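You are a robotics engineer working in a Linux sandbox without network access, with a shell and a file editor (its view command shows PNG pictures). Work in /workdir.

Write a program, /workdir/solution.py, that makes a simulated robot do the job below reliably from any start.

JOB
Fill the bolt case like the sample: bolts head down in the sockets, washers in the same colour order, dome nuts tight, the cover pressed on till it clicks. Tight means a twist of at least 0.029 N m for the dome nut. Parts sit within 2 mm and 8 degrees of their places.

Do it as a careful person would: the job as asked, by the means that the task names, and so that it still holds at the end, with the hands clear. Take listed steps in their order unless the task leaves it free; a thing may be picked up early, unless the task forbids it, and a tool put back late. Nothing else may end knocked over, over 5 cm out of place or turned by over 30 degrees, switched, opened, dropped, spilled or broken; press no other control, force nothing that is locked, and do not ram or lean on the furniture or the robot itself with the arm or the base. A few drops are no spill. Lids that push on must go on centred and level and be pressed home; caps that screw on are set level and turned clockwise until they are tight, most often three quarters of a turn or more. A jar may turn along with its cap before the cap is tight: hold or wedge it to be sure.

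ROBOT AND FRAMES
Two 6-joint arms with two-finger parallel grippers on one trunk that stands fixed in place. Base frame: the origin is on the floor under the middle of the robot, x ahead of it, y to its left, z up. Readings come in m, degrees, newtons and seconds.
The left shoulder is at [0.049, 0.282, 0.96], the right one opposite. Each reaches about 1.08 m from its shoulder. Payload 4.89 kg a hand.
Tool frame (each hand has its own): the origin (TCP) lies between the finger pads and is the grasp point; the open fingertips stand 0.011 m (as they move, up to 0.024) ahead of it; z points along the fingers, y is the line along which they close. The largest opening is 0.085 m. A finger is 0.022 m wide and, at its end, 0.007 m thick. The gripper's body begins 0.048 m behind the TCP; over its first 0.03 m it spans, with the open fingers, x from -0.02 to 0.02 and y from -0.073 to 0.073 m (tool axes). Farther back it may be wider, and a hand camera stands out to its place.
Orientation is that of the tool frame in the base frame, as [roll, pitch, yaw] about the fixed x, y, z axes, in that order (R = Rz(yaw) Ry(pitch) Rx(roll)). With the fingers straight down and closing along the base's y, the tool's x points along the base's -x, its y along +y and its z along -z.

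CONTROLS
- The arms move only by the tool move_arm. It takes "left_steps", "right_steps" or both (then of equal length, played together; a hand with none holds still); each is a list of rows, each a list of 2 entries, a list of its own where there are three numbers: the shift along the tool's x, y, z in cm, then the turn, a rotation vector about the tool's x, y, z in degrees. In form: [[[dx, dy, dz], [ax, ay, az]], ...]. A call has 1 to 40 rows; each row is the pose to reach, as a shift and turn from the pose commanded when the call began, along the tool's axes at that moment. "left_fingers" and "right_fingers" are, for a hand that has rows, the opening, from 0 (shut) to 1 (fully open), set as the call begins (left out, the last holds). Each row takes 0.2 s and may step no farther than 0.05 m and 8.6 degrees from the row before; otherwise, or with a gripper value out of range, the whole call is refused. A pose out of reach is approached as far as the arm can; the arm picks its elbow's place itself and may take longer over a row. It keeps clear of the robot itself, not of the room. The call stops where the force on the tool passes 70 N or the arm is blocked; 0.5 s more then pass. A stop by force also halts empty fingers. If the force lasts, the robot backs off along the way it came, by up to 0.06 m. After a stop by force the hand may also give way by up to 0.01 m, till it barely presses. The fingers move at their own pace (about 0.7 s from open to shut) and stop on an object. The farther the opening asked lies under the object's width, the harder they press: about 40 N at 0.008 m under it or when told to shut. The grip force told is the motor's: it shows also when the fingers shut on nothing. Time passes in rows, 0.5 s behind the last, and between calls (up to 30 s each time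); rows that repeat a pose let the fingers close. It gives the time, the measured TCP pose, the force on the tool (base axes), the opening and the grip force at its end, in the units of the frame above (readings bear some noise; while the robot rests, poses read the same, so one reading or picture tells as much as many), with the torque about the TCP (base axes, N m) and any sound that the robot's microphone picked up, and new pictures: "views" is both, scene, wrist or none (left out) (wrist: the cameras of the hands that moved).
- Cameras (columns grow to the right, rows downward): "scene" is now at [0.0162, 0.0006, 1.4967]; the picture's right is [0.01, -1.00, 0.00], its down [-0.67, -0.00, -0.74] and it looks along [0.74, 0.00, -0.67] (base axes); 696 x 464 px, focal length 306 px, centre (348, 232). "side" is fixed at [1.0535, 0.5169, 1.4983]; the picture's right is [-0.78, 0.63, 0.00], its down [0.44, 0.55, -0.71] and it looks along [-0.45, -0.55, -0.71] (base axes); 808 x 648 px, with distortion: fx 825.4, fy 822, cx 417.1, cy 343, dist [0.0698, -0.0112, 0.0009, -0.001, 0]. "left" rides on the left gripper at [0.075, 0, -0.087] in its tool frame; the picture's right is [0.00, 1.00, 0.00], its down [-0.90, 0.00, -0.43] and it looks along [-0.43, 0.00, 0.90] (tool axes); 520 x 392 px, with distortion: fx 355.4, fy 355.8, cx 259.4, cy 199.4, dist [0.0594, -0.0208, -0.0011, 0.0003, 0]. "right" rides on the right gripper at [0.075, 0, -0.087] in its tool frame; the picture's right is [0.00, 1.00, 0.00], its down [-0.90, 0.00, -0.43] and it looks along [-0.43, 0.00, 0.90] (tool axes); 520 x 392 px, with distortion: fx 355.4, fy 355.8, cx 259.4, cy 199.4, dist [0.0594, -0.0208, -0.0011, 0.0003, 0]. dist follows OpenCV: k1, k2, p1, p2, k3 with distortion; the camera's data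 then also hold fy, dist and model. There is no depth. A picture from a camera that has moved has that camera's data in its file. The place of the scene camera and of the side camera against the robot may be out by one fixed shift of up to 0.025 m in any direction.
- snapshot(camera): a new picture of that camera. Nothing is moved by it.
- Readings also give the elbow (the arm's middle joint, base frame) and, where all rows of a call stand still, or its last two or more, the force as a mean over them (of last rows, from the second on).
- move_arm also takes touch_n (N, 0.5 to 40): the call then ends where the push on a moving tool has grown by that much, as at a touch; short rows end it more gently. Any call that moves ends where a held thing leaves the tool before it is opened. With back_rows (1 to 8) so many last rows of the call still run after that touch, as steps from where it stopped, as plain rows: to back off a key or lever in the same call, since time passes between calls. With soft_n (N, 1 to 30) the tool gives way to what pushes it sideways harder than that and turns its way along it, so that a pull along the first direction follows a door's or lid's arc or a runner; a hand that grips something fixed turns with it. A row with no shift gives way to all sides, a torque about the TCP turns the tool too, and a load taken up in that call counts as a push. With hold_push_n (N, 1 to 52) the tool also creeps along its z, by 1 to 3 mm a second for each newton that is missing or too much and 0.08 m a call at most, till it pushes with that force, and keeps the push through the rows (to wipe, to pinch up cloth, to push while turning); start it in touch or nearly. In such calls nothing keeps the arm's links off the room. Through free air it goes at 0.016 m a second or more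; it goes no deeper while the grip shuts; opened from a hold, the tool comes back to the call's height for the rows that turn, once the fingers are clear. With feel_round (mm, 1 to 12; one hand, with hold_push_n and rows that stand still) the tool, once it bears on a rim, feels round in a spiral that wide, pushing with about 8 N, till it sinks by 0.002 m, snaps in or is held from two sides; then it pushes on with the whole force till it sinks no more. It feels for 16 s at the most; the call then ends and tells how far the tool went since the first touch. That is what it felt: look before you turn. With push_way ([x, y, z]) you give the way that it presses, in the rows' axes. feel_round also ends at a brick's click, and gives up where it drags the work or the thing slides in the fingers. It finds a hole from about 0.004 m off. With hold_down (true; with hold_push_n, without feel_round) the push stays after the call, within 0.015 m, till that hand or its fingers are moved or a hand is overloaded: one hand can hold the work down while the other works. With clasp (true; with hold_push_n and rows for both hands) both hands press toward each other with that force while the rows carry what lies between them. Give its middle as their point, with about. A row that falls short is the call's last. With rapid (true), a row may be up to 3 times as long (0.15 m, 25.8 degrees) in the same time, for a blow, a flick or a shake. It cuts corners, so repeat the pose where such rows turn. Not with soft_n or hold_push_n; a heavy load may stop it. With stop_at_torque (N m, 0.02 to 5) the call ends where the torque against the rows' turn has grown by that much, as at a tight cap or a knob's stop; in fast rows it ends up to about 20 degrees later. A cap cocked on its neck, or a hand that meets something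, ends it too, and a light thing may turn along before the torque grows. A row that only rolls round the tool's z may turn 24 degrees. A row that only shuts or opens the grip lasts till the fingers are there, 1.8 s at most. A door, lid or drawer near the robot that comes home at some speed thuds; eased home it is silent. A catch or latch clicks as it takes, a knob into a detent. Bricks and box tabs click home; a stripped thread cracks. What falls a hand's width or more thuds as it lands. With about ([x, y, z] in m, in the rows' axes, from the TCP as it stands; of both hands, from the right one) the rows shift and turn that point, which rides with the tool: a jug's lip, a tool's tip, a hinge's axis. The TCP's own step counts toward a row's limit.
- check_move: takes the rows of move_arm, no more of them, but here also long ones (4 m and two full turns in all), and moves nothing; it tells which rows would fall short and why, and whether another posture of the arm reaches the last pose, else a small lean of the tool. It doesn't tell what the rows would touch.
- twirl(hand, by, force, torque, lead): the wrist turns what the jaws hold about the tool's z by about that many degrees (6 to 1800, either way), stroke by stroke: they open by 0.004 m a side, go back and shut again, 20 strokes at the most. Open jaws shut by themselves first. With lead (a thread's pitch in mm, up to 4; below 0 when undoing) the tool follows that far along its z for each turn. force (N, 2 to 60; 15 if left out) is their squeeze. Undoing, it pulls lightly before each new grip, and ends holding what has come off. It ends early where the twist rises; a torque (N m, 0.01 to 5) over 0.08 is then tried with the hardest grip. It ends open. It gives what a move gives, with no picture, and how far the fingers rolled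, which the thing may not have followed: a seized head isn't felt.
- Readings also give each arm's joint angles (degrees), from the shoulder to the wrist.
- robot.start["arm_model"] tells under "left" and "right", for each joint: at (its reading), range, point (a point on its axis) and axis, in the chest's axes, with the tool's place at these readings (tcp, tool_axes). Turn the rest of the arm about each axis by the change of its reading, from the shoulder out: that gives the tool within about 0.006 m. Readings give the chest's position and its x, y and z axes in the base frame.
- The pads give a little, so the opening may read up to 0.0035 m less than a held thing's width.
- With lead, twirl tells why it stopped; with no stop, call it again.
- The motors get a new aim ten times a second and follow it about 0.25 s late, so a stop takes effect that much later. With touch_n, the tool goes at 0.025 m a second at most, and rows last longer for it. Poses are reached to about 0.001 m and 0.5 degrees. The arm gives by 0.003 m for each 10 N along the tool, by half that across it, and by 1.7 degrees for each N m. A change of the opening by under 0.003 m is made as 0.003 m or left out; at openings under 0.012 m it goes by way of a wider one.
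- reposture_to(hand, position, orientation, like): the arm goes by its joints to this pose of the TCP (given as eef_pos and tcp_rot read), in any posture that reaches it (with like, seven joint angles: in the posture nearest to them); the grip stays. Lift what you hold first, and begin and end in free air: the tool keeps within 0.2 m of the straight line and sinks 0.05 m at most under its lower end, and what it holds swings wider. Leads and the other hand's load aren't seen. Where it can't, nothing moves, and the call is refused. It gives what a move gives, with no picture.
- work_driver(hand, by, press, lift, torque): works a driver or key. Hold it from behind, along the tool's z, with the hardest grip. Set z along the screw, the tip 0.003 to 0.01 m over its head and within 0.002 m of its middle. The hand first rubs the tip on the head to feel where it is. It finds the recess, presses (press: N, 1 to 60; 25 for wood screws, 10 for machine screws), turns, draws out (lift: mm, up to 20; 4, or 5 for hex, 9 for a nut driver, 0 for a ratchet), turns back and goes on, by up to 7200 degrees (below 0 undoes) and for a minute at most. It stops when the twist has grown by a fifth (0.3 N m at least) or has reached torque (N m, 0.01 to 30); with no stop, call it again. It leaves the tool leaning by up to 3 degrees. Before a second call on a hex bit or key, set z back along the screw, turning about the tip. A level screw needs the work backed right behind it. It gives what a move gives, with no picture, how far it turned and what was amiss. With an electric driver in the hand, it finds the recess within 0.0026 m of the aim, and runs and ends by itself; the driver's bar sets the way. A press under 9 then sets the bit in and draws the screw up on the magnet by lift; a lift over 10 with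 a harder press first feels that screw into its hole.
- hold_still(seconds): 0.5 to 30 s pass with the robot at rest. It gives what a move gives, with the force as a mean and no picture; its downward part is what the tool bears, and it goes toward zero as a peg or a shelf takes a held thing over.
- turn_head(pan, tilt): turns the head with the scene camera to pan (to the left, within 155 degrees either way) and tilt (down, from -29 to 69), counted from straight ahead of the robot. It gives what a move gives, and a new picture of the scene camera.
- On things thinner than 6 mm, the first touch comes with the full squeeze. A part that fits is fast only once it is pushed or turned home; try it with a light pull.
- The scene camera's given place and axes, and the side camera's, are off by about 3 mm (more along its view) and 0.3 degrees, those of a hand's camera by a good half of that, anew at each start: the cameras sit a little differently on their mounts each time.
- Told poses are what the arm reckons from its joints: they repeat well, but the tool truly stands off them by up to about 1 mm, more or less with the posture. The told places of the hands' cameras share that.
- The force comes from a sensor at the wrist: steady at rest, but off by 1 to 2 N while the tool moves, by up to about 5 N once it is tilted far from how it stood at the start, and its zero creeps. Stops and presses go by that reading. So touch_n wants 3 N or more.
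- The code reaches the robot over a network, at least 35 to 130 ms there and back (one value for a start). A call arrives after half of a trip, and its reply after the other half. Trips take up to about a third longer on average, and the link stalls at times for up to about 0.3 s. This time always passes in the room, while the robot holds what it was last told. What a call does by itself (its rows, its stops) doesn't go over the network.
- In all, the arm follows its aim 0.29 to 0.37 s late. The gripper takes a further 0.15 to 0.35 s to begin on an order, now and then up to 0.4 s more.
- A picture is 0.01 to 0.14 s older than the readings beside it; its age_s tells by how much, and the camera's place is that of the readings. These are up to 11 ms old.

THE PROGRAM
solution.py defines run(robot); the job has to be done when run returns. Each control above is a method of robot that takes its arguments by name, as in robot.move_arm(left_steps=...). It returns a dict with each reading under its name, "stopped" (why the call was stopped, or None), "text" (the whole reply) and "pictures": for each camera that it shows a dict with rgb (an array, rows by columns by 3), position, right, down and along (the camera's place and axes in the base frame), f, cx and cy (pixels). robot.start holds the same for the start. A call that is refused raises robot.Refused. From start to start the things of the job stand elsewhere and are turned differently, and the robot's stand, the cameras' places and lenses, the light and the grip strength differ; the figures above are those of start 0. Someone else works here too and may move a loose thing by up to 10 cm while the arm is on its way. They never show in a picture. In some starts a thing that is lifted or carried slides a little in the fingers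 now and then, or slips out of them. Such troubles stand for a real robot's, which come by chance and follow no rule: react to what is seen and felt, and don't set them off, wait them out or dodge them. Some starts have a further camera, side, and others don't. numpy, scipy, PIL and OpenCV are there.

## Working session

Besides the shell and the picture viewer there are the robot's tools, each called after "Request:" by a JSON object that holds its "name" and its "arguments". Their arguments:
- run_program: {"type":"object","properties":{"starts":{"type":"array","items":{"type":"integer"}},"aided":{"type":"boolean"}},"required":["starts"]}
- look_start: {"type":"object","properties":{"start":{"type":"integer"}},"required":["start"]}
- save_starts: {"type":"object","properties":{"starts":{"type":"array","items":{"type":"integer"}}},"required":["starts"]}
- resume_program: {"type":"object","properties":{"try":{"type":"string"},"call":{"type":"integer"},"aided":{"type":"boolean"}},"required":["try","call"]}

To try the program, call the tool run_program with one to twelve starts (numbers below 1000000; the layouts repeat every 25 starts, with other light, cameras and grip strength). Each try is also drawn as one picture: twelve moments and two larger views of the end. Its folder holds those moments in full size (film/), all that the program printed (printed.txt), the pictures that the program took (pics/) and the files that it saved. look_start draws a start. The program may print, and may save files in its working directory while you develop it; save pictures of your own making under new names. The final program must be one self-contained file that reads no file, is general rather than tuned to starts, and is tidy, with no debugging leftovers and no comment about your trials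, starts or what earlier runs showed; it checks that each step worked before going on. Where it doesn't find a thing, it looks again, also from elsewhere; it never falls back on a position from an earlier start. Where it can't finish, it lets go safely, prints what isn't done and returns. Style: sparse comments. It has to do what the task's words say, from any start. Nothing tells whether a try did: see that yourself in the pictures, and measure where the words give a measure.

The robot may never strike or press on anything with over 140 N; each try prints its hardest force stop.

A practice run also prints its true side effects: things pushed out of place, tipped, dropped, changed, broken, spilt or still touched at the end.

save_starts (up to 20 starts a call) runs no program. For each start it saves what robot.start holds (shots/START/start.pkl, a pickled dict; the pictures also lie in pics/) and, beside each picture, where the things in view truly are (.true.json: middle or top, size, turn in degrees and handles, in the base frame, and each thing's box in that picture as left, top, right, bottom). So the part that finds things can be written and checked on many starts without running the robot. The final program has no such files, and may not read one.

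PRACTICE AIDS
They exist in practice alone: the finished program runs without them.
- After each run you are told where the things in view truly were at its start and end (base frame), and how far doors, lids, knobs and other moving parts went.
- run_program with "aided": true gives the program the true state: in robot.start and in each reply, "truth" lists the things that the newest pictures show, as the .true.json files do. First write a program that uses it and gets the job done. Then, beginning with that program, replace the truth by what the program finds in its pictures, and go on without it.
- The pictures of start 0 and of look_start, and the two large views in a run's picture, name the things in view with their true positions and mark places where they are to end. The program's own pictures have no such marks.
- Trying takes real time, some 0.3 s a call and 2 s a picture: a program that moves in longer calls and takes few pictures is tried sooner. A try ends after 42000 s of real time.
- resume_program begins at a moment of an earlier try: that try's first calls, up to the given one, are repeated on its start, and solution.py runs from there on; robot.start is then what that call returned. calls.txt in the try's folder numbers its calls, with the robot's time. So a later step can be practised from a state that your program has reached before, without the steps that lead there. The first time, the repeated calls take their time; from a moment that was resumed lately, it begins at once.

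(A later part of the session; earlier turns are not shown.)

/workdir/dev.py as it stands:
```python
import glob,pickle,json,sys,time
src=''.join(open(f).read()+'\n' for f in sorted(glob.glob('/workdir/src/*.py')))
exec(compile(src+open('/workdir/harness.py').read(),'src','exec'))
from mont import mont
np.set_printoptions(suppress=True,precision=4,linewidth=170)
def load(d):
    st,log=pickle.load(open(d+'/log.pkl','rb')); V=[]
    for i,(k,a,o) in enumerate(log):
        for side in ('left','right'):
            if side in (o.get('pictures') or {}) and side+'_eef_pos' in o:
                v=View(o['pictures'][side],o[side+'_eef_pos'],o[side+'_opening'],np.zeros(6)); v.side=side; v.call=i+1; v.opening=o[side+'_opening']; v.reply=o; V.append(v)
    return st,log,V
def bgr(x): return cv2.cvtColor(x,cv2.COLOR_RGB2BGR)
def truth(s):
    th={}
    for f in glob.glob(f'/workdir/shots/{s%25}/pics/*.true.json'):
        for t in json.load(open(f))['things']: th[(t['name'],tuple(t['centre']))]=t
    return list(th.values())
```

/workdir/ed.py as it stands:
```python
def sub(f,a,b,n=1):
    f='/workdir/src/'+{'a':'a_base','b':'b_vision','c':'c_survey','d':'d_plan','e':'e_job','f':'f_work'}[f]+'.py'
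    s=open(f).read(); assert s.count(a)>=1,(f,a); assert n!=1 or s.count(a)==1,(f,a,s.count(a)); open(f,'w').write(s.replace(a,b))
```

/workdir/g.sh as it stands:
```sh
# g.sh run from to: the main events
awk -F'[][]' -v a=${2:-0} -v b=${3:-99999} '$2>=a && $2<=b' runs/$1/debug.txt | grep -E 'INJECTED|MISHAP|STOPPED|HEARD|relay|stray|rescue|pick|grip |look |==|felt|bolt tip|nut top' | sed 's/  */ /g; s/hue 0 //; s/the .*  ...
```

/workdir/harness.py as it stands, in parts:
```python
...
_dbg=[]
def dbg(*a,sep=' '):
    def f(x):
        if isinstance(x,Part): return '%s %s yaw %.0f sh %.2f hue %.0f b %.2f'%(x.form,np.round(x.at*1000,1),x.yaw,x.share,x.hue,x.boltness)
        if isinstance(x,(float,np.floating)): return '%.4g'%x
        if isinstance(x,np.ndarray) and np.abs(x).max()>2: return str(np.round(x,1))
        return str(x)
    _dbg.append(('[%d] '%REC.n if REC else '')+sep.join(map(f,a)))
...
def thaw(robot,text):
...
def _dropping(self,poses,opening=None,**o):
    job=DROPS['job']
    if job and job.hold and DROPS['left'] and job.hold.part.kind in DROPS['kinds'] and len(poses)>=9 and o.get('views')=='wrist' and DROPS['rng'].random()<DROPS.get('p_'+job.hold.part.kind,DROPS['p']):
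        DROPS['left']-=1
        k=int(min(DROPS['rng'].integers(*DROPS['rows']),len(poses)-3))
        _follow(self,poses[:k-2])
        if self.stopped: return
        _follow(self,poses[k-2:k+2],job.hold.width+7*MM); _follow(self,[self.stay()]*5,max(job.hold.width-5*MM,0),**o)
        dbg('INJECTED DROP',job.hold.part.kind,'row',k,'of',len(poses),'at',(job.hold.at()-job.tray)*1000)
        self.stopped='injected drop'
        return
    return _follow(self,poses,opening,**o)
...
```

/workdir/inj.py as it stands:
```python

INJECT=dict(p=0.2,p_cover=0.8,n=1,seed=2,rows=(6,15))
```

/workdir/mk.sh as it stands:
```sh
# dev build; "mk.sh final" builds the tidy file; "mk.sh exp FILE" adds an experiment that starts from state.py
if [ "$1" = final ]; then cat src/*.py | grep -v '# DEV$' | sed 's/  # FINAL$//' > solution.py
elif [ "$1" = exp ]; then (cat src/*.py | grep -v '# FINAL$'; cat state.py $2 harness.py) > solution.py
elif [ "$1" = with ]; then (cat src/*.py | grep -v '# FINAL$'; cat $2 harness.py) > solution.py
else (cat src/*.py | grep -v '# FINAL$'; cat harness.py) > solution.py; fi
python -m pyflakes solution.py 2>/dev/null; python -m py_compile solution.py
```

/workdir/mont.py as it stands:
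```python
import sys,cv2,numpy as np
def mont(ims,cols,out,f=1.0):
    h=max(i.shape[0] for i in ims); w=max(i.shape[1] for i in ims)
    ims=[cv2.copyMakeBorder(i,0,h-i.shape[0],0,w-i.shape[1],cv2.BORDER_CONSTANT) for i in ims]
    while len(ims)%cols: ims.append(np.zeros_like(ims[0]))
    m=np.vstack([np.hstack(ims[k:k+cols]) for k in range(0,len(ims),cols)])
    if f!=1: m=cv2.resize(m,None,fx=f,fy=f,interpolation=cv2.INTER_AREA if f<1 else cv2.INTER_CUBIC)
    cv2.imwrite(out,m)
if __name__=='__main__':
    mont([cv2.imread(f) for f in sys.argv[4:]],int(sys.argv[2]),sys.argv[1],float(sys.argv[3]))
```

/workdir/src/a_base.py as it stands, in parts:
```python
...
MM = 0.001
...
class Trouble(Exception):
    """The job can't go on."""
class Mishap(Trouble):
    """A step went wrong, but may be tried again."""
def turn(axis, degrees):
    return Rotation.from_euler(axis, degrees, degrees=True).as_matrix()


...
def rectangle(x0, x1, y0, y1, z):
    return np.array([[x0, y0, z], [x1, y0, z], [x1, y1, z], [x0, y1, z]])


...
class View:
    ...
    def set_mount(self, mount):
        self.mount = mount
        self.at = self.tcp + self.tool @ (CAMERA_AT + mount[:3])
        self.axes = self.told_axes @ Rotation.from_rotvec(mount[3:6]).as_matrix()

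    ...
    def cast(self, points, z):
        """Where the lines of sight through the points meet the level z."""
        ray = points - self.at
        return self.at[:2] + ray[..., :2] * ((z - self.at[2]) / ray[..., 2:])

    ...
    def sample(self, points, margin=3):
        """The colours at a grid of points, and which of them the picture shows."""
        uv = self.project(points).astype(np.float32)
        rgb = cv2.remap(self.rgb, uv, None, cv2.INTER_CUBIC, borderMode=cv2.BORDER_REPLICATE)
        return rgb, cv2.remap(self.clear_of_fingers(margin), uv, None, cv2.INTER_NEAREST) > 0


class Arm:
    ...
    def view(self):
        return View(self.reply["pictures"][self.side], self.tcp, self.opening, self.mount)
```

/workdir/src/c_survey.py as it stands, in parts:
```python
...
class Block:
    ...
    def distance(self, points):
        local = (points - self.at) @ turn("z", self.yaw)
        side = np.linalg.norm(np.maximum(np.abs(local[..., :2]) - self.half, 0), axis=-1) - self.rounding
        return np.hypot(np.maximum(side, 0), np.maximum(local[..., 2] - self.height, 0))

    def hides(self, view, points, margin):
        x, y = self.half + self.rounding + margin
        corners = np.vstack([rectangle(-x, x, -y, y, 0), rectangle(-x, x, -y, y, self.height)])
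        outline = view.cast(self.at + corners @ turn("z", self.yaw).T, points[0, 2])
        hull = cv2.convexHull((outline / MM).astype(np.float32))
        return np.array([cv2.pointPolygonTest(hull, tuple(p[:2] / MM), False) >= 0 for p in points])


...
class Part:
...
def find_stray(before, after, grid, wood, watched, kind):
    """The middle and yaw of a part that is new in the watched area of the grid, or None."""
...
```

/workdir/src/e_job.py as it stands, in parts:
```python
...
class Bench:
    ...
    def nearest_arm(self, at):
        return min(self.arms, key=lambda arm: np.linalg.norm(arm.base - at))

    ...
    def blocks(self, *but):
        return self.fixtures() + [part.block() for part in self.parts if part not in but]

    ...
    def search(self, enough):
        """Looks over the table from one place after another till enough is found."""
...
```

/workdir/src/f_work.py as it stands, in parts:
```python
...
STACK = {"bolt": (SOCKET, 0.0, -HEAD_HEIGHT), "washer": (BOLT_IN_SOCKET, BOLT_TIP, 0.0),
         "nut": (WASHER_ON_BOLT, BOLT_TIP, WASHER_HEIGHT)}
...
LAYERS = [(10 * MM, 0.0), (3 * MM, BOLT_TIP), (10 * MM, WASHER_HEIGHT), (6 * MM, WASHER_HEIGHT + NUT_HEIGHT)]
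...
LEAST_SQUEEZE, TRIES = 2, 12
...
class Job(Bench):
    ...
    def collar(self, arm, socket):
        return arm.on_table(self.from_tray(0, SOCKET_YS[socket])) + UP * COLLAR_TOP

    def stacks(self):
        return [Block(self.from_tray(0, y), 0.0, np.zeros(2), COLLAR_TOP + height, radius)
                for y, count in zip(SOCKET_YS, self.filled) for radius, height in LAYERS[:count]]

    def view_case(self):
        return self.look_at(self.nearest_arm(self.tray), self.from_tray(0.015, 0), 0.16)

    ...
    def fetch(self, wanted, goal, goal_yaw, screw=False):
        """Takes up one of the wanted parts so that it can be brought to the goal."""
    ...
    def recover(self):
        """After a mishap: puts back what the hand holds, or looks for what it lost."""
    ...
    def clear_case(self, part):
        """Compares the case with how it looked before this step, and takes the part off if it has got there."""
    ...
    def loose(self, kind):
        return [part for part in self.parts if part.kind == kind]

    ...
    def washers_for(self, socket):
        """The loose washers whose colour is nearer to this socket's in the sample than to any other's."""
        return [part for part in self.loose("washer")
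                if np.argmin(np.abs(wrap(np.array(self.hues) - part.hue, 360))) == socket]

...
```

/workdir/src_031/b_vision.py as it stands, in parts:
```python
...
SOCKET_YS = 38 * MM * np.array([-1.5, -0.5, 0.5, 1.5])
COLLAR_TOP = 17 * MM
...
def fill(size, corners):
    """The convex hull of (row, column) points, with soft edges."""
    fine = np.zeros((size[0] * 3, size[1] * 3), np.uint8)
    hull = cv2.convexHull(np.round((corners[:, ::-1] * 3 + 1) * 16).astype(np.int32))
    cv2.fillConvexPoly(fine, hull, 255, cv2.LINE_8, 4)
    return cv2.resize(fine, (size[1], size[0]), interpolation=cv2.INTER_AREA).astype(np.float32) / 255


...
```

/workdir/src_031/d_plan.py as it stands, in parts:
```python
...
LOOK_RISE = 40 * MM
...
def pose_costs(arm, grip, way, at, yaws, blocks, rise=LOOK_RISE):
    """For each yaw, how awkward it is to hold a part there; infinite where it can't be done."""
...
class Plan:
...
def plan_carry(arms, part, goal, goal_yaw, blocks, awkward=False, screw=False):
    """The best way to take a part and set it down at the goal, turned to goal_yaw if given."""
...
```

```bash
cd /workdir && for s in 1 2 4 5 6 8 9 10; do echo "--- $s"; sh g.sh 032_start$s 0 9999 110 | grep -E 'INJECTED|MISHAP|STOPPED|rescue|relay' | sed 's/\] .*MISHAP/] M/; s/INJECTED DROP/DROP/' | awk '{k=$0; sub(/^\[[0-9]+\]/,"",k); if(k!=p) print; p=k}' | head -24; done; for s in 1 2 5; do grep -h "in hand" runs/032_start$s/debug.txt | tail -1 | cut -c1-150;  grep -h "target" runs/032_start$s/debug.txt | tail -1; done
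```

```text
--- 1
[46] DROP bolt row 10 of 18 at [-17.2 7.9 88.5]
[70] DROP bolt row 8 of 15 at [11.5 9.6 87.2]
[99] DROP bolt row 8 of 11 at [ 0.2 18.4 57.3]
[104] rescue lying bolt [805.2 -81.1 815.9] yaw 173 sh 0.80 b 0.35 16.5 right 35.13 0 -10 -7.125 75
[137] relay to [0.6698 0.0449 0.7994] None
[139] M the bolt was a lying nut at 274 degrees
[139] relay to [0.8398 0.1549 0.7994] -11.7
[178] DROP washer row 14 of 18 at [ 0.4 -57. 56.9]
[185] M socket 1 doesn't look ready for its washer
[211] M there is no room to grip the washer
[216] M socket 1 doesn't look ready for its washer
[222] M there is no room to grip the washer
[227] M socket 1 doesn't look ready for its washer
--- 2
[89] DROP bolt row 11 of 16 at [-0.2 57. 88. ]
[92] relay to [0.6794 0.0853 0.7996] None
[94] M there is no room to grip the bolt
[94] M a bolt lies where the fingers can't take it
[97] relay to [0.6794 0.0853 0.7996] None
[99] M there is no room to grip the bolt
[99] M a bolt lies where the fingers can't take it
[102] relay to [0.6794 0.0853 0.7996] None
[104] M there is no room to grip the bolt
[104] M a bolt lies where the fingers can't take it
[107] relay to [0.6794 0.0853 0.7996] None
[109] M there is no room to grip the bolt
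[109] relay to [0.6794 0.0853 0.7996] None
[154] DROP washer row 11 of 15 at [ 0.3 -18.9 57. ]
[197] DROP washer row 9 of 12 at [-0.2 57.4 57.3]
[206] M socket 4 doesn't look ready for its washer
--- 4
[33] M the bolt was not where it had been
[40] DROP bolt row 7 of 17 at [30.2 64.4 87.3]
[75] relay to [ 0.7311 -0.0953 0.8001] None
[165] DROP nut row 12 of 15 at [ -0. -57.2 56.5]
[169] rescue lying nut [901.4 17.3 811.6] yaw 180 sh 0.78 b -0.24 11.5 left 23.3 0 10 0 -15
[175] M the grip missed the nut
[176] rescue lying nut [901.4 17.3 811.6] yaw 180 sh 0.78 b -0.24 11.5 left 23.32 0 10 0 -15
[182] M the grip missed the nut
[183] rescue lying nut [901.8 16.9 811.6] yaw 180 sh 0.78 b -0.24 11.5 left 24.8 0 10 0 -15
[189] M the grip missed the nut
[190] rescue lying nut [901.8 17.3 811.6] yaw 180 sh 0.78 b -0.24 11.5 left 24.8 0 10 0 -15
[196] M the grip missed the nut
[197] rescue lying nut [901.4 17.3 811.6] yaw 180 sh 0.78 b -0.24 11.5 left 23.32 0 10 0 -15
[203] M the grip missed the nut
[204] rescue lying nut [901.4 17.3 811.6] yaw 180 sh 0.78 b -0.24 11.5 left 23.3 0 10 0 -15
[210] M the grip missed the nut
[211] rescue lying nut [901.4 17.3 811.6] yaw 180 sh 0.78 b -0.24 11.5 left 23.31 0 10 0 -15
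[217] M the grip missed the nut
[218] rescue lying nut [901.4 17.3 811.6] yaw 180 sh 0.78 b -0.24 11.5 left 23.32 0 10 0 -15
[224] M the grip missed the nut
[225] rescue lying nut [901.4 17.3 811.6] yaw 180 sh 0.78 b -0.24 11.5 left 23.31 0 10 0 -15
[231] M the grip missed the nut
[232] rescue lying nut [901.4 17.3 811.6] yaw 180 sh 0.78 b -0.24 11.5 left 23.34 0 10 0 -15
[238] M the grip missed the nut
--- 5
[159] DROP washer row 11 of 14 at [-0. 57. 56.8]
[162] relay to [0.73 0.1043 0.7993] None
[192] M the washer did not go over its bolt
[272] M socket 4 doesn't look ready for its washer
--- 6
[100] DROP bolt row 9 of 13 at [-0.1 57.2 56.7]
[103] relay to [0.7102 0.0048 0.7997] 90
[147] M the grip missed the washer
[149] M the washer was not where it had been
[277] STOPPED stopped in row 10 (right hand): the held thing left the tool; the commanded pose is now the meas
[277] M the right arm stopped in row 10 (right hand): the held thing left the tool; the commanded pose is
[286] DROP nut row 11 of 14 at [ -0.5 -18.8 57. ]
[290] rescue lying nut [809.9 -49.6 823.2] yaw 148 sh 0.79 b -0.19 23.5 left 22.78 7.5 0 -32.01 -30
[297] M the grip missed the nut
[299] rescue lying nut [812.6 -49.5 816.2] yaw 135 sh 0.79 b -0.19 16.5 left 118.6 7.5 35 -60 -30
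[306] M the grip missed the nut
[308] rescue lying nut [846.6 -54.2 799.7] yaw 180 sh 0.79 b -0.19 0 left 19.87 4 10 0 -30
[326] STOPPED stopped in row 11 (right hand): the held thing left the tool; the commanded pose is now the meas
[326] M the right arm stopped in row 11 (right hand): the held thing left the tool; the commanded pose is
[328] relay to [0.6802 0.0048 0.7997] 90
[357] M the nut slid in the fingers
[435] relay to [0.6802 0.0048 0.7997] 90
[634] DROP cover row 9 of 12 at [-0.4 0.4 46.9]
[639] rescue lying cover [805.7 -54.6 807.2] yaw 180 sh 0.78 b 0.00 7.5 left 34.65 0 0 -90 -90
--- 8
[77] DROP bolt row 13 of 16 at [ 0.5 18.8 57.4]
[82] rescue lying bolt [850. 18.7 816.2] yaw 180 sh 0.89 b 0.33 16.5 left 38.77 0 10 -15 -15
[111] relay to [ 0.7397 -0.1349 0.7997] -90
[349] DROP nut row 11 of 14 at [-0. 19.3 57.1]
[356] M the nut slid in the fingers
[435] M a nut lies where the fingers can't take it
[439] relay to [ 0.7197 -0.1149 0.7997] -150
--- 9
[64] M the grip missed the bolt
[66] M the bolt was not where it had been
[150] relay to [ 0.7295 -0.0354 0.7996] -150
[151] M the lying washer was a washer at 0 degrees
[262] DROP nut row 7 of 15 at [-17.9 -31.1 91.8]
--- 10
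[85] DROP bolt row 7 of 14 at [10.5 26.9 86.2]
[88] relay to [ 0.6797 -0.0758 0.7994] None
[165] DROP washer row 9 of 12 at [ 0.5 56.7 57.1]
[169] M the washer was a lying washer at 60 degrees
[261] M the nut was not where it had been
[468] DROP cover row 8 of 11 at [-0.3 1.3 46. ]
[473] rescue lying cover [786.4 34.8 799.4] yaw 0 sh 0.73 b 0.00 0 left 38.75 0 5 -89.5 -89.5
[267]   in hand 0 20 [ 799.8 -162.1  856. ] bolt(798,-160,822 y86 t27) wash(801,-162,860 y-35 t1)
[267]   target [-0.0492  0.4908  0.    ] 0.1742
[306]   in hand 0 19.5 [799.4  51.8 856.9] wash(800,52,861 y-97 t180) bolt(800,49,822 y-27 t24)
[306]   target [ 0.7831 -0.4557  0.    ] 0.2926
[342]   in hand 0 18.9 [849.8  50.8 856. ] bolt(846,54,822 y38 t45) wash(851,51,860 y-159 t180)
[342]   target [-0.282   0.4353  0.    ] 0.2871
```

```bash
cd /workdir && sh g.sh 032_start2 89 125 130 | sed -n '1,9p;28,40p'; echo; sh g.sh 032_start8 349 450 130 | grep -v tight | head -30; echo;  sh g.sh 032_start6 286 330 130; sh g.sh 032_start1 205 212 130
```

```text
[89] INJECTED DROP bolt row 11 of 16 at [-0.2 57. 88. ]
[92] stray areas [0.]
[92] relay to [0.6794 0.0853 0.7996] None
[92] pick bolt [859.6 -3.1 799.7] yaw 16 sh 0.54 b 0.22 left 35.59 -7.5 10 0.6517 -15
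[94] look bolt [860. -3.7 799.5] yaw 12 sh 0.51 b 0.31
[94] MISHAP there is no room to grip the bolt
[94] MISHAP a bolt lies where the fingers can't take it
[97] relay to [0.6794 0.0853 0.7996] None
[97] pick bolt [858.4 -2.6 799.7] yaw 17 sh 0.62 b 0.09 left 35.08 -7.5 10 2.02 -15
[122] grip 5.6 39.9 [ 0.2207 -0.3337 0.2907] bolt(679,86,808 y-56 t0)

[349] INJECTED DROP nut row 11 of 14 at [-0. 19.3 57.1]
[351] stray areas [0.]
[351] pick nut [777.8 111.9 799.8] yaw 55 sh 0.76 b -0.68 right 20.66 0 0 84.68 75
[352] look nut [778.7 111.7 799.8] yaw 48 sh 0.46 b -0.12
[355] grip 10.1 34.6 [-0.2647 -0.2394 -0.1678] nut(778,112,806 y-12 t0)
[356] MISHAP the nut slid in the fingers
[361] pick nut [778.2 112. 799.8] yaw 48 sh 0.76 b -0.12 right 20.08 0 0 77.73 75
[362] look nut [778.5 112. 799.8] yaw 49 sh 0.48 b -0.14
[365] grip 10.1 35 [ 0.0896 -0.28 0.1322] nut(778,112,806 y-12 t0)
[366] MISHAP the nut slid in the fingers
[371] pick nut [778.5 112.3 799.8] yaw 49 sh 0.76 b -0.14 right 20.16 0 0 78.68 75
[372] look nut [778.7 112.3 799.8] yaw 48 sh 0.47 b -0.14
[375] grip 10.1 34.4 [-0.0874 -0.1006 -0.2678] nut(778,113,806 y-12 t0)
[434] nut top 18.28 wash(849,15,820 y9 t0) bolt(850,14,821 y147 t0) nut(850,14,829 y-165 t0)
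[434] == nut 4 1214
[435] MISHAP a nut lies where the fingers can't take it
[437] MISHAP a nut lies where the fingers can't take it
[439] relay to [ 0.7197 -0.1149 0.7997] -150
[439] pick lying nut [902.7 -1.1 799.8] yaw 150 sh 0.82 b -0.35 right 54.14 0 10 -0.3215 60
[440] look lying nut [902.5 -3. 799.8] yaw 150 sh 0.61 b -0.23
[445] grip 13.3 34.4 [ 0.5444 0.1004 -0.6058] nut(900,-2,805 y60 t90)
[450] pick lying nut [ 719.7 -115.2 799.8] yaw 210 sh 0.82 b -0.23 left 15.32 -11.9 -55 -149.8 -149.8

[286] INJECTED DROP nut row 11 of 14 at [ -0.5 -18.8 57. ]
[290] stray areas [192.1]
[290] rescue lying nut [809.9 -49.6 823.2] yaw 148 sh 0.79 b -0.19 23.5 left 22.78 7.5 0 -32.01 -30
[296] grip 0 24.9 [ 0.2901 -0.1746 -1.2694] nut(813,-50,818 y61 t90)
[297] MISHAP the grip missed the nut
[299] stray areas [198.]
[299] rescue lying nut [812.6 -49.5 816.2] yaw 135 sh 0.79 b -0.19 16.5 left 118.6 7.5 35 -60 -30
[305] grip 0 26.8 [-0.1388 0.0296 -0.33 ] bolt(800,-36,821 y90 t0) wash(800,-36,820 y53 t0)
[306] MISHAP the grip missed the nut
[308] stray areas [123. 2.]
[308] rescue lying nut [846.6 -54.2 799.7] yaw 180 sh 0.79 b -0.19 0 left 19.87 4 10 0 -30
[314] grip 12 32.6 [-0.1725 -0.111 -1.0058] nut(846,-54,805 y-180 t90)
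[320] pick nut [ 717.4 -278. 799.7] yaw 3 sh 0.78 b -0.62 right 19.21 0 0 33.06 30
[322] look nut [ 717.2 -277.7 799.7] yaw 5 sh 0.54 b -0.18
[325] grip 10 32.9 [ 0.6037 0.3191 -0.1616] nut(718,-277,806 y128 t0)
[326] STOPPED stopped in row 11 (right hand): the held thing left the tool; the commanded pose is now the measured one
[326] MISHAP the right arm stopped in row 11 (right hand): the held thing left the tool; the commanded pose is now the measured on
[328] stray areas [0.]
[328] relay to [0.6802 0.0048 0.7997] 90
[328] pick lying nut [670.9 -2.3 799.7] yaw 241 sh 0.85 b -0.37 right 16.05 0 0 60.51 -90
[329] look lying nut [670.9 -2.5 799.7] yaw 241 sh 0.65 b -0.26
[205] MISHAP socket 1 doesn't look ready for its washer
[210] pick washer [ 842.8 -190.5 799.3] yaw -0 sh 0.61 hue 145 b 0.00 right 35.77 4 10 -0.2351 15
[211] look washer [ 842.2 -190.6 799.3] yaw 0 sh 0.44 hue 146 b 0.00
[211] MISHAP there is no room to grip the washer
[211] pick washer [ 842.2 -190.6 799.3] yaw 0 sh 0.61 hue 146 b 0.00 right 40.48 5 15 0 15
[212] look washer [ 842.2 -190.4 799.3] yaw 0 sh 0.40 hue 146 b 0.00
```

```bash
cd /workdir && grep -h -B2 "MISHAP the .* slid" runs/03[012]_start*/debug.txt | cut -c1-140 | grep -v '^--'; grep -h "match" runs/031_start*/debug.txt | awk '{print $3}' | sort -n | head -12 | tr '\n' ' '
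```

```text
[225]    match 0.666 0.7818
[225]   in hand 0.8 9.9 [799.7  26.  856.5] 
[225] MISHAP the nut slid in the fingers
[305]    match 0.7069 0.3611
[305]   in hand 4.4 10.1 [799.7  64.  855.9] 
[305] MISHAP the nut slid in the fingers
[357]    match 0.526 0.4754
[357]   in hand 1 10 [801.  -74.1 856.4] bolt(800,-74,821 y150 t0) wash(800,-74,820 y34 t0) nut(801,-74,862 y30 t1)
[357] MISHAP the nut slid in the fingers
[356]    match 0.6035 0.5503
[356]   in hand 4.2 10.1 [850.1  14.1 856.7] wash(850,14,820 y126 t0) bolt(850,14,821 y-92 t0) nut(850,15,863 y-15 t0)
[356] MISHAP the nut slid in the fingers
[366]    match 0.6306 0.5819
[366]   in hand 4.4 10.1 [850.1  14.4 856.9] wash(850,14,820 y126 t0) bolt(850,14,821 y-92 t0) nut(850,15,863 y-15 t0)
[366] MISHAP the nut slid in the fingers
-0.3457 -0.2915 -0.1114 -0.03295 0.01223 0.02193 0.08939 0.1756 0.2859 0.666 0.7069 0.8069 
```

```bash
cd /workdir && grep -B1 "MISHAP the .* slid" runs/02*_start*/debug.txt | grep "in hand" | cut -c1-190; python - <<'E'
from dev import *
ims=[]
for d,cs in (('031_start23',(224,225)),('031_start34',(304,305)),('032_start6',(356,357)),('032_start8',(355,356))):
    st,log,V=load('runs/'+d)
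    for c in cs:
        v=[v for v in V if v.call==c][0]; ims.append(np.clip(cv2.resize(bgr(v.rgb)[185:305,200:320],None,fx=2.6,fy=2.6,interpolation=cv2.INTER_CUBIC)*1.3,0,255).astype(np.uint8))
mont(ims,4,'v/a.png',1)
E
```

```text
runs/023_start1/debug.txt-[466]   in hand -3.4 48.8 [ 799.8 -105.2  846. ] wash(800,-86,820 y-147 t0) bolt(800,-87,821 y-94 t0) nut(800,-87,829 y108 t0) cove(800,-105,864 y90 t0)
runs/023_start1/debug.txt-[476]   in hand -1.1 48.8 [ 799.6 -105.4  846.2] bolt(800,-125,821 y-32 t0) wash(800,-86,820 y-147 t0) wash(800,-125,820 y-173 t0) bolt(800,-87,821 y-94 t0) nut(800
runs/023_start1/debug.txt-[486]   in hand 1.7 48.8 [ 799.7 -104.4  846.9] wash(800,-86,820 y-147 t0) bolt(800,-87,821 y-94 t0) nut(800,-87,829 y108 t0) cove(800,-104,864 y90 t0)
runs/023_start1/debug.txt-[496]   in hand 5.5 48.8 [ 800.2 -104.5  846. ] wash(800,-86,820 y-147 t0) bolt(800,-87,821 y-94 t0) nut(800,-87,829 y108 t0) cove(800,-104,864 y90 t0)
runs/023_start1/debug.txt-[506]   in hand 5.8 48.8 [ 799.5 -105.2  846.8] wash(800,-86,820 y-147 t0) bolt(800,-87,821 y-94 t0) nut(800,-87,829 y108 t0) cove(800,-105,864 y90 t0)
runs/023_start12/debug.txt-[485]   in hand 2.4 49.2 [849.5  44.9 845.9] bolt(850,63,821 y-33 t0) wash(850,63,820 y-133 t0) wash(849,25,820 y80 t0) bolt(850,25,821 y32 t0) nut(850,63,829 y151
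runs/023_start13/debug.txt-[426]   in hand -3.8 48.3 [ 850.2 -104.7  846. ] bolt(850,-124,821 y-32 t0) wash(850,-124,820 y-134 t0) nut(850,-124,829 y21 t0) cove(850,-106,864 y90 t0)
runs/023_start13/debug.txt-[436]   in hand 6 48.3 [ 849.8 -104.5  846.1] bolt(850,-124,821 y-32 t0) wash(850,-124,820 y-134 t0) nut(850,-124,829 y21 t0) cove(850,-106,864 y90 t0)
runs/023_start13/debug.txt-[446]   in hand 5.7 48.3 [ 850.  -105.1  846.1] bolt(850,-124,821 y-32 t0) wash(850,-124,820 y-134 t0) nut(850,-124,829 y21 t0) cove(850,-106,864 y90 t1)
runs/023_start13/debug.txt-[456]   in hand 1.9 48.3 [ 850.8 -105.1  845.7] bolt(850,-124,821 y-32 t0) wash(850,-124,820 y-134 t0) nut(850,-124,829 y21 t0) cove(851,-107,864 y90 t1)
runs/023_start13/debug.txt-[466]   in hand -3.4 48.3 [ 850.2 -104.5  846.6] bolt(850,-124,821 y-32 t0) wash(850,-124,820 y-134 t0) nut(850,-124,829 y21 t0) cove(850,-107,865 y90 t1)
runs/023_start13/debug.txt-[476]   in hand 5 48.3 [ 850.3 -105.   845.5] bolt(850,-124,821 y-32 t0) wash(850,-124,820 y-134 t0) nut(850,-124,829 y21 t0) cove(851,-107,864 y90 t0)
runs/023_start13/debug.txt-[486]   in hand -0.7 48.3 [ 849.9 -105.   846. ] bolt(850,-124,821 y-32 t0) wash(850,-124,820 y-134 t0) nut(850,-124,829 y21 t0) cove(850,-106,864 y90 t0)
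runs/023_start4/debug.txt-[429]   in hand 1.4 48.8 [849.7  45.4 846.1] wash(851,64,820 y136 t0) bolt(850,26,821 y148 t0) wash(851,26,820 y177 t0) bolt(850,64,821 y86 t0) nut(850,64,829 y-109
runs/023_start4/debug.txt-[439]   in hand 1.8 48.8 [850.5  45.1 846.4] wash(851,64,820 y136 t0) bolt(850,26,821 y148 t0) wash(851,26,820 y177 t0) bolt(850,64,821 y86 t0) nut(850,64,829 y-109
runs/023_start4/debug.txt-[449]   in hand 1.3 48.8 [850.5  45.2 846.1] wash(851,64,820 y136 t0) bolt(850,26,821 y148 t0) wash(851,26,820 y177 t0) bolt(850,64,821 y86 t0) nut(850,64,829 y-109
runs/023_start4/debug.txt-[459]   in hand -2.1 48.8 [850.8  44.6 846.3] wash(851,64,820 y136 t0) bolt(850,26,821 y148 t0) wash(851,26,820 y177 t0) bolt(850,64,821 y86 t0) nut(850,64,829 y-10
runs/023_start4/debug.txt-[469]   in hand 1.2 48.8 [850.6  45.4 846.2] wash(851,64,820 y136 t0) bolt(850,26,821 y148 t0) wash(851,26,820 y177 t0) bolt(850,64,821 y86 t0) nut(850,64,829 y-109
runs/023_start4/debug.txt-[479]   in hand 2.5 48.8 [850.4  44.9 846.2] wash(851,64,820 y136 t0) bolt(850,26,821 y148 t0) wash(851,26,820 y177 t0) bolt(850,64,821 y86 t0) nut(850,64,829 y-109
runs/023_start4/debug.txt-[489]   in hand -6 48.8 [850.5  45.3 846.5] wash(851,64,820 y136 t0) bolt(850,26,821 y148 t0) wash(851,26,820 y177 t0) bolt(850,64,821 y86 t0) nut(850,64,829 y-109 
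runs/023_start4/debug.txt-[499]   in hand 2.1 48.8 [850.9  44.6 846.2] wash(851,64,820 y136 t0) bolt(850,26,821 y148 t0) wash(851,26,820 y177 t0) bolt(850,64,821 y86 t0) nut(850,64,829 y-109
```

View /workdir/v/a.png

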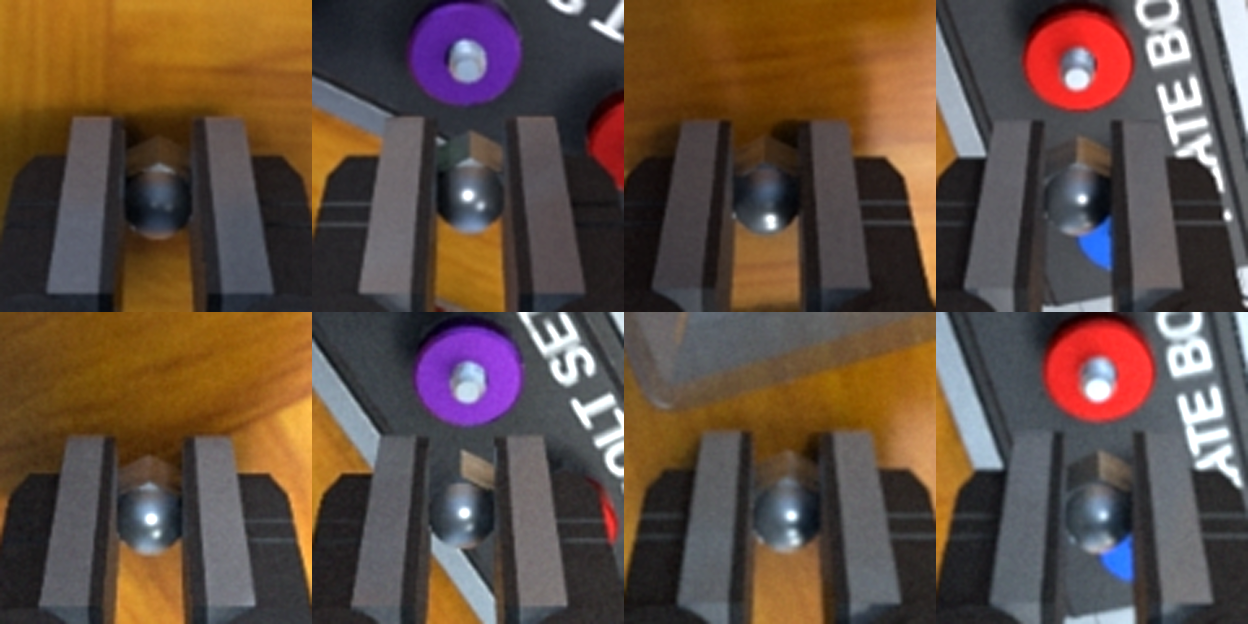

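```bash
cd /workdir && python - <<'E'
from dev import *
for s in (1,6):
    for t in truth(s):
        if 'sample' in t['name'] or 'tray' in t['name']: print({k:v for k,v in t.items() if k!='box'})
E
for s in 23 24 25 26 27 28 29 30 31 32 33 34; do grep -h "\] sample" runs/031_start$s/debug.txt | cut -c6-40; done | tr '\n' ' '; cat t12.py
```

```text
{'name': 'bolt case tray', 'centre': [0.8, -0.105, 0.81], 'size': [0.17, 0.052, 0.014], 'yaw': -90.0, 'tilt': 0, 'foot_top_z': [0.803, 0.817]}
sample [0.8939 0.045  0.7998] [ 153 sample [ 0.9435 -0.1052  0.7995] [  sample [ 0.8942 -0.0047  0.8004] [  sample [ 0.8934 -0.1047  0.7994] [  sample [ 0.8937 -0.0054  0.7992] [  sample [0.9437 0.0949 0.8   ] [ 146 sample [0.9439 0.0449 0.7993] [ 144 sample [ 0.9438 -0.005   0.7998] [  sample [ 0.8944 -0.0553  0.7997] [  sample [ 0.8935 -0.0051  0.7998] [  sample [ 0.9428 -0.0044  0.7989] [  sample [0.8934 0.0456 0.7997] [ 146 """Monte Carlo of the planner"""
from dev import *
import collections
class R: 
    def __init__(s,st): s.start=st
st=pickle.load(open('shots/0/start.pkl','rb'))
def make(tx,ty):
    job=Job(R(st)); job.tray=np.array([tx,ty,.8]); job.tray_yaw=0; job.sample=job.from_tray(.095,0)
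    for a in job.arms: a.table=.8
    return job
if __name__=='__main__':
  if sys.argv[1]=='sockets':
    for tx in (.75,.9,.92):
      for ty in (-.105,-.055,-.005,.045):
        job=make(tx,ty); out=[]
        for kind in ('bolt','washer','nut','cover'):
            for k in range(4 if kind!='cover' else 1):
                p=Part(kind,np.array([tx-.12,0,.8]),10,1); goal=job.collar(job.arms[0],k) if kind!='cover' else job.tray+UP*COVER_SEAT
                plan=plan_carry(job.arms,p,goal,{'bolt':30,'cover':0}.get(kind),job.blocks(),screw=kind=='nut')
                out.append('%s%d'%(plan.arm.side[0],plan.way.lean) if plan else 'NO')
            out.append('|')
        print(tx,ty,*out)
  else:
    rng=np.random.default_rng(int(sys.argv[2])); C=collections.Counter(); t0=time.time()
    for n in range(int(sys.argv[3])):
        job=make(rng.choice([.8,.9,.9]),rng.choice([-.105,-.055,-.005,.045]))
        cover=Part('cover',job.from_tray(rng.uniform(-.1,-.08),rng.uniform(-.08,.08)),rng.uniform(-7,7),1); job.parts=[cover]
        lying=sys.argv[1]=='lying'
        while True:
            at=job.from_tray(rng.uniform(-.14,.125),rng.uniform(-.24,.35)) if not lying else job.from_tray(rng.uniform(-.14,.1),rng.uniform(-.15,.2))
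            d=min(b.distance(at) for b in job.blocks()[1:]); 
            if ((0.02<d<0.04 or (d>.02 and at[0]>.96)) and job.blocks()[0].distance(at)>.012) if not lying else (d>.009 and job.blocks()[0].distance(at)>.009): break
        kind=rng.choice(['bolt','nut','washer'][:2 if lying else 3]); p=Part(str(kind),at,rng.uniform(0,360),1,lying=lying); job.parts.append(p)
        while len(job.parts)<9:
            q=job.from_tray(rng.uniform(-.14,.125),rng.uniform(-.24,.35))
            if min(b.distance(q) for b in job.blocks())>.024: job.parts.append(Part('washer',q,0,1))
        goal=job.collar(job.arms[0],rng.integers(4)); log=[]
        def pick(part,plan): job.parts.remove(part); job.hold=(part,plan); log.append(('cover' if part.kind=='cover' else 'self' if part.kind==kind and part.share==1 else 'other',plan.way))
        def set_down(spot,yaw):
            part,plan=job.hold; job.parts.append(replace(part,at=spot,yaw=part.yaw+yaw-plan.pick_yaw))
        def stand_up(part,plan): part.lying=False; log.append(('stand',None))
        job.pick,job.set_down,job.stand_up,job.search=pick,set_down,stand_up,lambda e:None
        p.hue=7
        try: job.fetch(lambda:[q for q in job.parts if q.hue==7],goal,30 if kind=='bolt' else None,kind=='nut'); C[' '.join(a for a,_ in log)]+=1
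        except Trouble as e: C['FAIL']+=1; print(p.form,job.tray[:2],np.round(at-job.tray,3)[:2],'%.0f'%p.yaw,e,[a for a,_ in log])
        for a,w in log[:-1]:
            if w: C[(w.lean,round(w.aside*1000))]+=1
    print(C,time.time()-t0)
```

```bash
cd /workdir && cat > e1.py <<'E'
from ed import sub
sub('a','from scipy.spatial.transform','from scipy.spatial import ConvexHull\nfrom scipy.spatial.transform')
sub('c','''    def hides(self, view, points, margin):
        x, y = self.half + self.rounding + margin
        corners = np.vstack([rectangle(-x, x, -y, y, 0), rectangle(-x, x, -y, y, self.height)])
        outline = view.cast(self.at + corners @ turn("z", self.yaw).T, points[0, 2])
        hull = cv2.convexHull((outline / MM).astype(np.float32))
        return np.array([cv2.pointPolygonTest(hull, tuple(p[:2] / MM), False) >= 0 for p in points])
''','''    def hides(self, view, grid, margin=0.0):
        """Which points of a level grid it covers in the picture."""
        x, y = self.half + self.rounding + margin
        corners = np.vstack([rectangle(-x, x, -y, y, 0), rectangle(-x, x, -y, y, self.height)])
        sides = ConvexHull(view.cast(self.at + corners @ turn("z", self.yaw).T, grid[0, 0, 2])).equations
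        return (grid[..., :2] @ sides[:, :2].T + sides[:, 2] <= 0).all(-1)
''')
sub('c','''    spots, parts = grid[peaks], []
    for block in fixtures:
        spots = spots[~block.hides(view, spots, 0.0)] if len(spots) else spots
    for spot in spots:
''','''    for block in fixtures:
        peaks &= ~block.hides(view, grid)
    parts = []
    for spot in grid[peaks]:
''')
sub('b','.max() > 0.8 * match.max()','.max() > 0.5 * match.max()')
sub('d','def pose_costs(arm, grip, way, at, yaws, blocks, rise=LOOK_RISE):','def pose_costs(arm, grip, way, at, yaws, blocks, rise=LOOK_RISE, least_room=1.5 * MM):')
sub('d','room < 1.5 * MM else','room < least_room else')
sub('e','self.parts, self.may_lie = [], False','self.parts, self.may_lie, self.mishaps = [], False, 0')
sub('e','''        """The nest's plate, its rails, the tray and the sample."""
        boxes = [(self.tray, 34, 108, 4.5), (self.tray, 33, 92, 7), (self.tray, 24, 83, 13), (self.sample, 28, 90, 68)]
''','''        """The nest's plate, its rails, the tray and the sample, whose margin is given up when a step gets hard."""
        boxes = [(self.tray, 34, 108, 4.5), (self.tray, 33, 92, 7), (self.tray, 24, 83, 13),
                 (self.sample, 28 - min(self.mishaps, 4), 90, 68)]
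''')
sub('f','''        if np.isinf(pose_costs(arm, grip, plan.way, seen.at, [plan.pick_yaw + turned], self.blocks(seen), 0.02)[0]):
            raise Mishap(f"there is no room to grip the {part.kind}")
        return seen, plan.pick_yaw + turned
''','''        yaw = plan.pick_yaw + turned
        if np.isinf(pose_costs(arm, grip, plan.way, seen.at, [yaw], self.blocks(seen), 0.02, 0.1 * MM)[0]):
            raise Mishap(f"there is no room to grip the {part.kind}")
        return seen, yaw
''')
sub('f','''        if hold.part.kind != "cover" and abs(shift) > 0.5 * MM:
''','''        # Edges behind the part can feign a slide, so after two mishaps the touch decides.
        if hold.part.kind != "cover" and abs(shift) > 0.5 * MM and self.mishaps < 2:
''')
sub('f','''# The radius and the height over the collar of what a socket is filled with, from the collar itself on
''','''KINDS = list(STACK)
# The radius and the height over the collar of what a socket is filled with, from the collar itself on
''')
sub('f','''self.hold = self.astray = self.case_before = None
''','''self.hold = self.astray = self.case_before = self.case_empty = None
''')
sub('f','self.filled = [1] * len','self.filled = [0] * len')
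sub('f','in LAYERS[:count]]','in LAYERS[:count + 1]]')
sub('f','''    def fetch(self, wanted, goal, goal_yaw, screw=False):
        """Takes up one of the wanted parts so that it can be brought to the goal."""
        def direct(part, blocks):
            if part.lying:
                return Plan(np.inf)
            return plan_carry(self.arms, part, goal, goal_yaw, blocks, screw=screw)

        self.case_before = self.case_before or self.view_case()
        for _ in range(6):
            self.search(wanted)
            if not wanted():
                raise Trouble("the part was not found")
''','''    def fetch(self, kind, wanted, goal, goal_yaw=None):
        """Takes up one of the wanted parts so that it can be brought to the goal."""
        def direct(part, blocks):
            if part.lying:
                return Plan(np.inf)
            return plan_carry(self.arms, part, goal, goal_yaw, blocks, screw=kind == "nut")

        if self.case_empty and self.may_lie and kind != "cover" and not wanted():
            self.case_before = None
            self.clear_case(Part(kind, self.tray, 0.0, 0.0))
        self.case_before = self.case_before or self.view_case()
        self.case_empty = self.case_empty or self.case_before
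        for _ in range(6):
            self.search(wanted)
            if not wanted():
                raise Trouble(f"a {kind} was not found")
''')
sub('f','''        raise Mishap(f"the {part.kind} could not be got ready")''','''        raise Mishap(f"the {kind} could not be got ready")''')
sub('f','''        if self.astray and not (self.astray.kind == "cover" and self.loose("cover")):
''','''        if self.astray and self.mishaps < TRIES / 2 and not (self.astray.kind == "cover" and self.loose("cover")):
''')
sub('f','''        """Compares the case with how it looked before this step, and takes the part off if it has got there."""
''','''        """Compares the case with how it looked before this step, or else empty, and takes a stray part off."""
''')
sub('f','''        for other in self.parts:
            watched &= other.block().distance(grid * [1, 1, 0]) > 8 * MM
        if found := find_stray(self.case_before, view, grid, arm.wood, watched, part.kind):
''','''        filled = [block for block in self.stacks() if block.height > COLLAR_TOP and not self.case_before]
        for block in filled + [other.block() for other in self.parts]:
            watched &= ~block.hides(view, grid, 4 * MM)
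        if found := find_stray(self.case_before or self.case_empty, view, grid, arm.wood, watched, part.kind):
''')
sub('f','''        self.astray = self.case_before = None
        for tries_left in reversed(range(TRIES)):
            try:
                self.recover()
                return step()
            except Mishap as mishap:
                dbg("MISHAP", mishap)  # DEV
                if not tries_left:
                    raise
''','''        self.astray, self.mishaps = None, 0
        while True:
            try:
                self.recover()
                return step()
            except Mishap:
                dbg("MISHAP", __import__("sys").exc_info()[1])  # DEV
                self.mishaps += 1
                if self.mishaps == TRIES:
                    raise
''')
sub('f','''    def lower_onto(self, socket, yaw):
''','''    def fill(self, socket, count):
        """Lays parts till the socket has so many."""
        while self.filled[socket] < count:
            (self.set_bolt, self.set_washer, self.set_nut)[self.filled[socket]](socket)
            self.filled[socket] += 1
            self.astray = self.case_before = None

    def obstructed(self, socket):
        """If this is not the step's first mishap, the socket's last part counts as knocked out of place."""
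        if self.mishaps and self.filled[socket]:
            self.filled[socket] -= 1
            self.may_lie = True
        return Mishap(f"socket {socket + 1} doesn't take its {self.hold.part.kind}")

    def lower_onto(self, socket, yaw):
''')
sub('f','''            raise Mishap(f"socket {socket + 1} doesn't look ready for its {hold.part.kind}")''','''            raise self.obstructed(socket)''')
sub('f','''            raise Mishap("the washer did not go over its bolt")''','''            raise self.obstructed(socket)''')
sub('f','''    def hex_parts(self, kind, socket):
        """The surest of the loose bolts or nuts; failing those, the most doubtful of too many of the other kind."""
        others = self.loose("nut" if kind == "bolt" else "bolt")
        if not self.loose(kind) and len(others) > (len(SOCKET_YS) if kind == "bolt" else 0):
            part = min(others, key=lambda part: abs(part.boltness))
''','''    def lacking(self, kind):
        return sum(count <= KINDS.index(kind) for count in self.filled)

    def hex_parts(self, kind):
        """The surest of the loose bolts or nuts; failing those, the most doubtful of too many of the other kind."""
        other = "nut" if kind == "bolt" else "bolt"
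        if not self.loose(kind) and len(self.loose(other)) > self.lacking(other):
            part = min(self.loose(other), key=lambda part: abs(part.boltness))
''')
sub('f','[:len(SOCKET_YS) - socket]','[:self.lacking(kind)]')
sub('f','self.fetch(lambda: self.hex_parts("bolt", socket),','self.fetch("bolt", lambda: self.hex_parts("bolt"),')
sub('f','self.fetch(lambda: self.washers_for(socket), self.collar(self.arms[0], socket), None)','self.fetch("washer", lambda: self.washers_for(socket), self.collar(self.arms[0], socket))')
sub('f','self.fetch(lambda: self.hex_parts("nut", socket), self.collar(self.arms[0], socket), None, screw=True)','self.fetch("nut", lambda: self.hex_parts("nut"), self.collar(self.arms[0], socket))')
sub('f','self.fetch(lambda: self.loose("cover"),','self.fetch("cover", lambda: self.loose("cover"),')
sub('f','''\n        self.filled[socket] += 1\n''','\n',3)
sub('f','''    for name, step in (("bolt", job.set_bolt), ("washer", job.set_washer), ("nut", job.set_nut)):
        steps += [(f"{name} {socket + 1}", partial(step, socket)) for socket in range(len(SOCKET_YS))]
''','''    for count, kind in enumerate(KINDS, 1):
        steps += [(f"{kind} {socket + 1}", partial(job.fill, socket, count)) for socket in range(len(SOCKET_YS))]
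''')
E
python e1.py && sh mk.sh && cat > t20.py <<'E'
"""empty-case comparison: false areas on clean runs"""
from dev import *
import re,dev
class R: pass
for d in sys.argv[1:]:
    S=pickle.load(open(d+'/states.pkl','rb')); st,log,V=load(d); out=[]; empty=None
    for n,(skip,text) in S.items():
        if not 1<=skip<=13: continue
        job=thaw(R(),text); job.mishaps=0; arm=job.nearest_arm(job.tray)
        if min(job.filled)>0 and skip<=4 or sum(job.filled)>skip-1: job.filled=[f-1 for f in job.filled]
        v=[v for v in V if v.call>n and v.side==arm.side][0]; v.set_mount(arm.mount)
        empty=empty or v
        job.case_empty,job.case_before=empty,None; job.view_case=lambda:v; job.rescue=lambda *a:None
        job.clear_case(Part('bolt',job.tray,0,0)); out.append(re.findall(r'[\d.]+',dev._dbg[-1])[0].split('.')[0])
    print(d,*out)
E
python t20.py runs/031_start*
```

```text
runs/031_start23 0 0 0 0 3 0 0 2 0 6 4 2 0
runs/031_start24 0 0 0 0 0 0 0 0 0 0 0 9 8
runs/031_start25 0 7 3 0 0 4 0 0 0 0 0 0 0
runs/031_start26 0 0 1 0 0 0 0 6 0 0 0 13 15
runs/031_start27 0 0 0 0 0 0 0 0 0 4 0 7 3
runs/031_start28 0 0 0 0 0 0 0 0 0 4 0 0 7
runs/031_start29 0 0 0 5 3 23 6 21 22 27 26 40 30
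runs/031_start30 0 1 1 0 0 0 2 2 4 5 12 17 21
runs/031_start31 0 1 0 0 0 0 0 0 3 0 3 1 2
runs/031_start32 0 0 17 0 0 0 0 7 5 0 1 0 4
runs/031_start33 0 0 0 8 1 2 6 7 7 0 2 0 19
runs/031_start34 0 0 0 0 0 0 0 0 11 0 0 0 0
```

```bash
cd /workdir && sed 's/^        v=\[v for/        if skip>1: job.filled[(skip-2)%4]-=1\n        v=[v for/' t20.py > t21.py && python t21.py runs/031_start{23,24,25,29,32,34}; sh mk.sh with inj.py; rm runs/030*/log.pkl
```

```text
runs/031_start23 0 102 94 92 96 126 149 175 108 6 4 2 0
runs/031_start24 0 92 98 99 103 37 66 166 76 0 0 9 8
runs/031_start25 0 101 93 96 98 94 145 73 92 0 0 0 0
runs/031_start29 0 108 101 112 116 57 105 145 130 27 26 40 30
runs/031_start32 0 105 95 90 100 47 102 163 102 0 1 0 4
runs/031_start34 0 101 93 87 100 137 149 130 120 0 0 0 0
```

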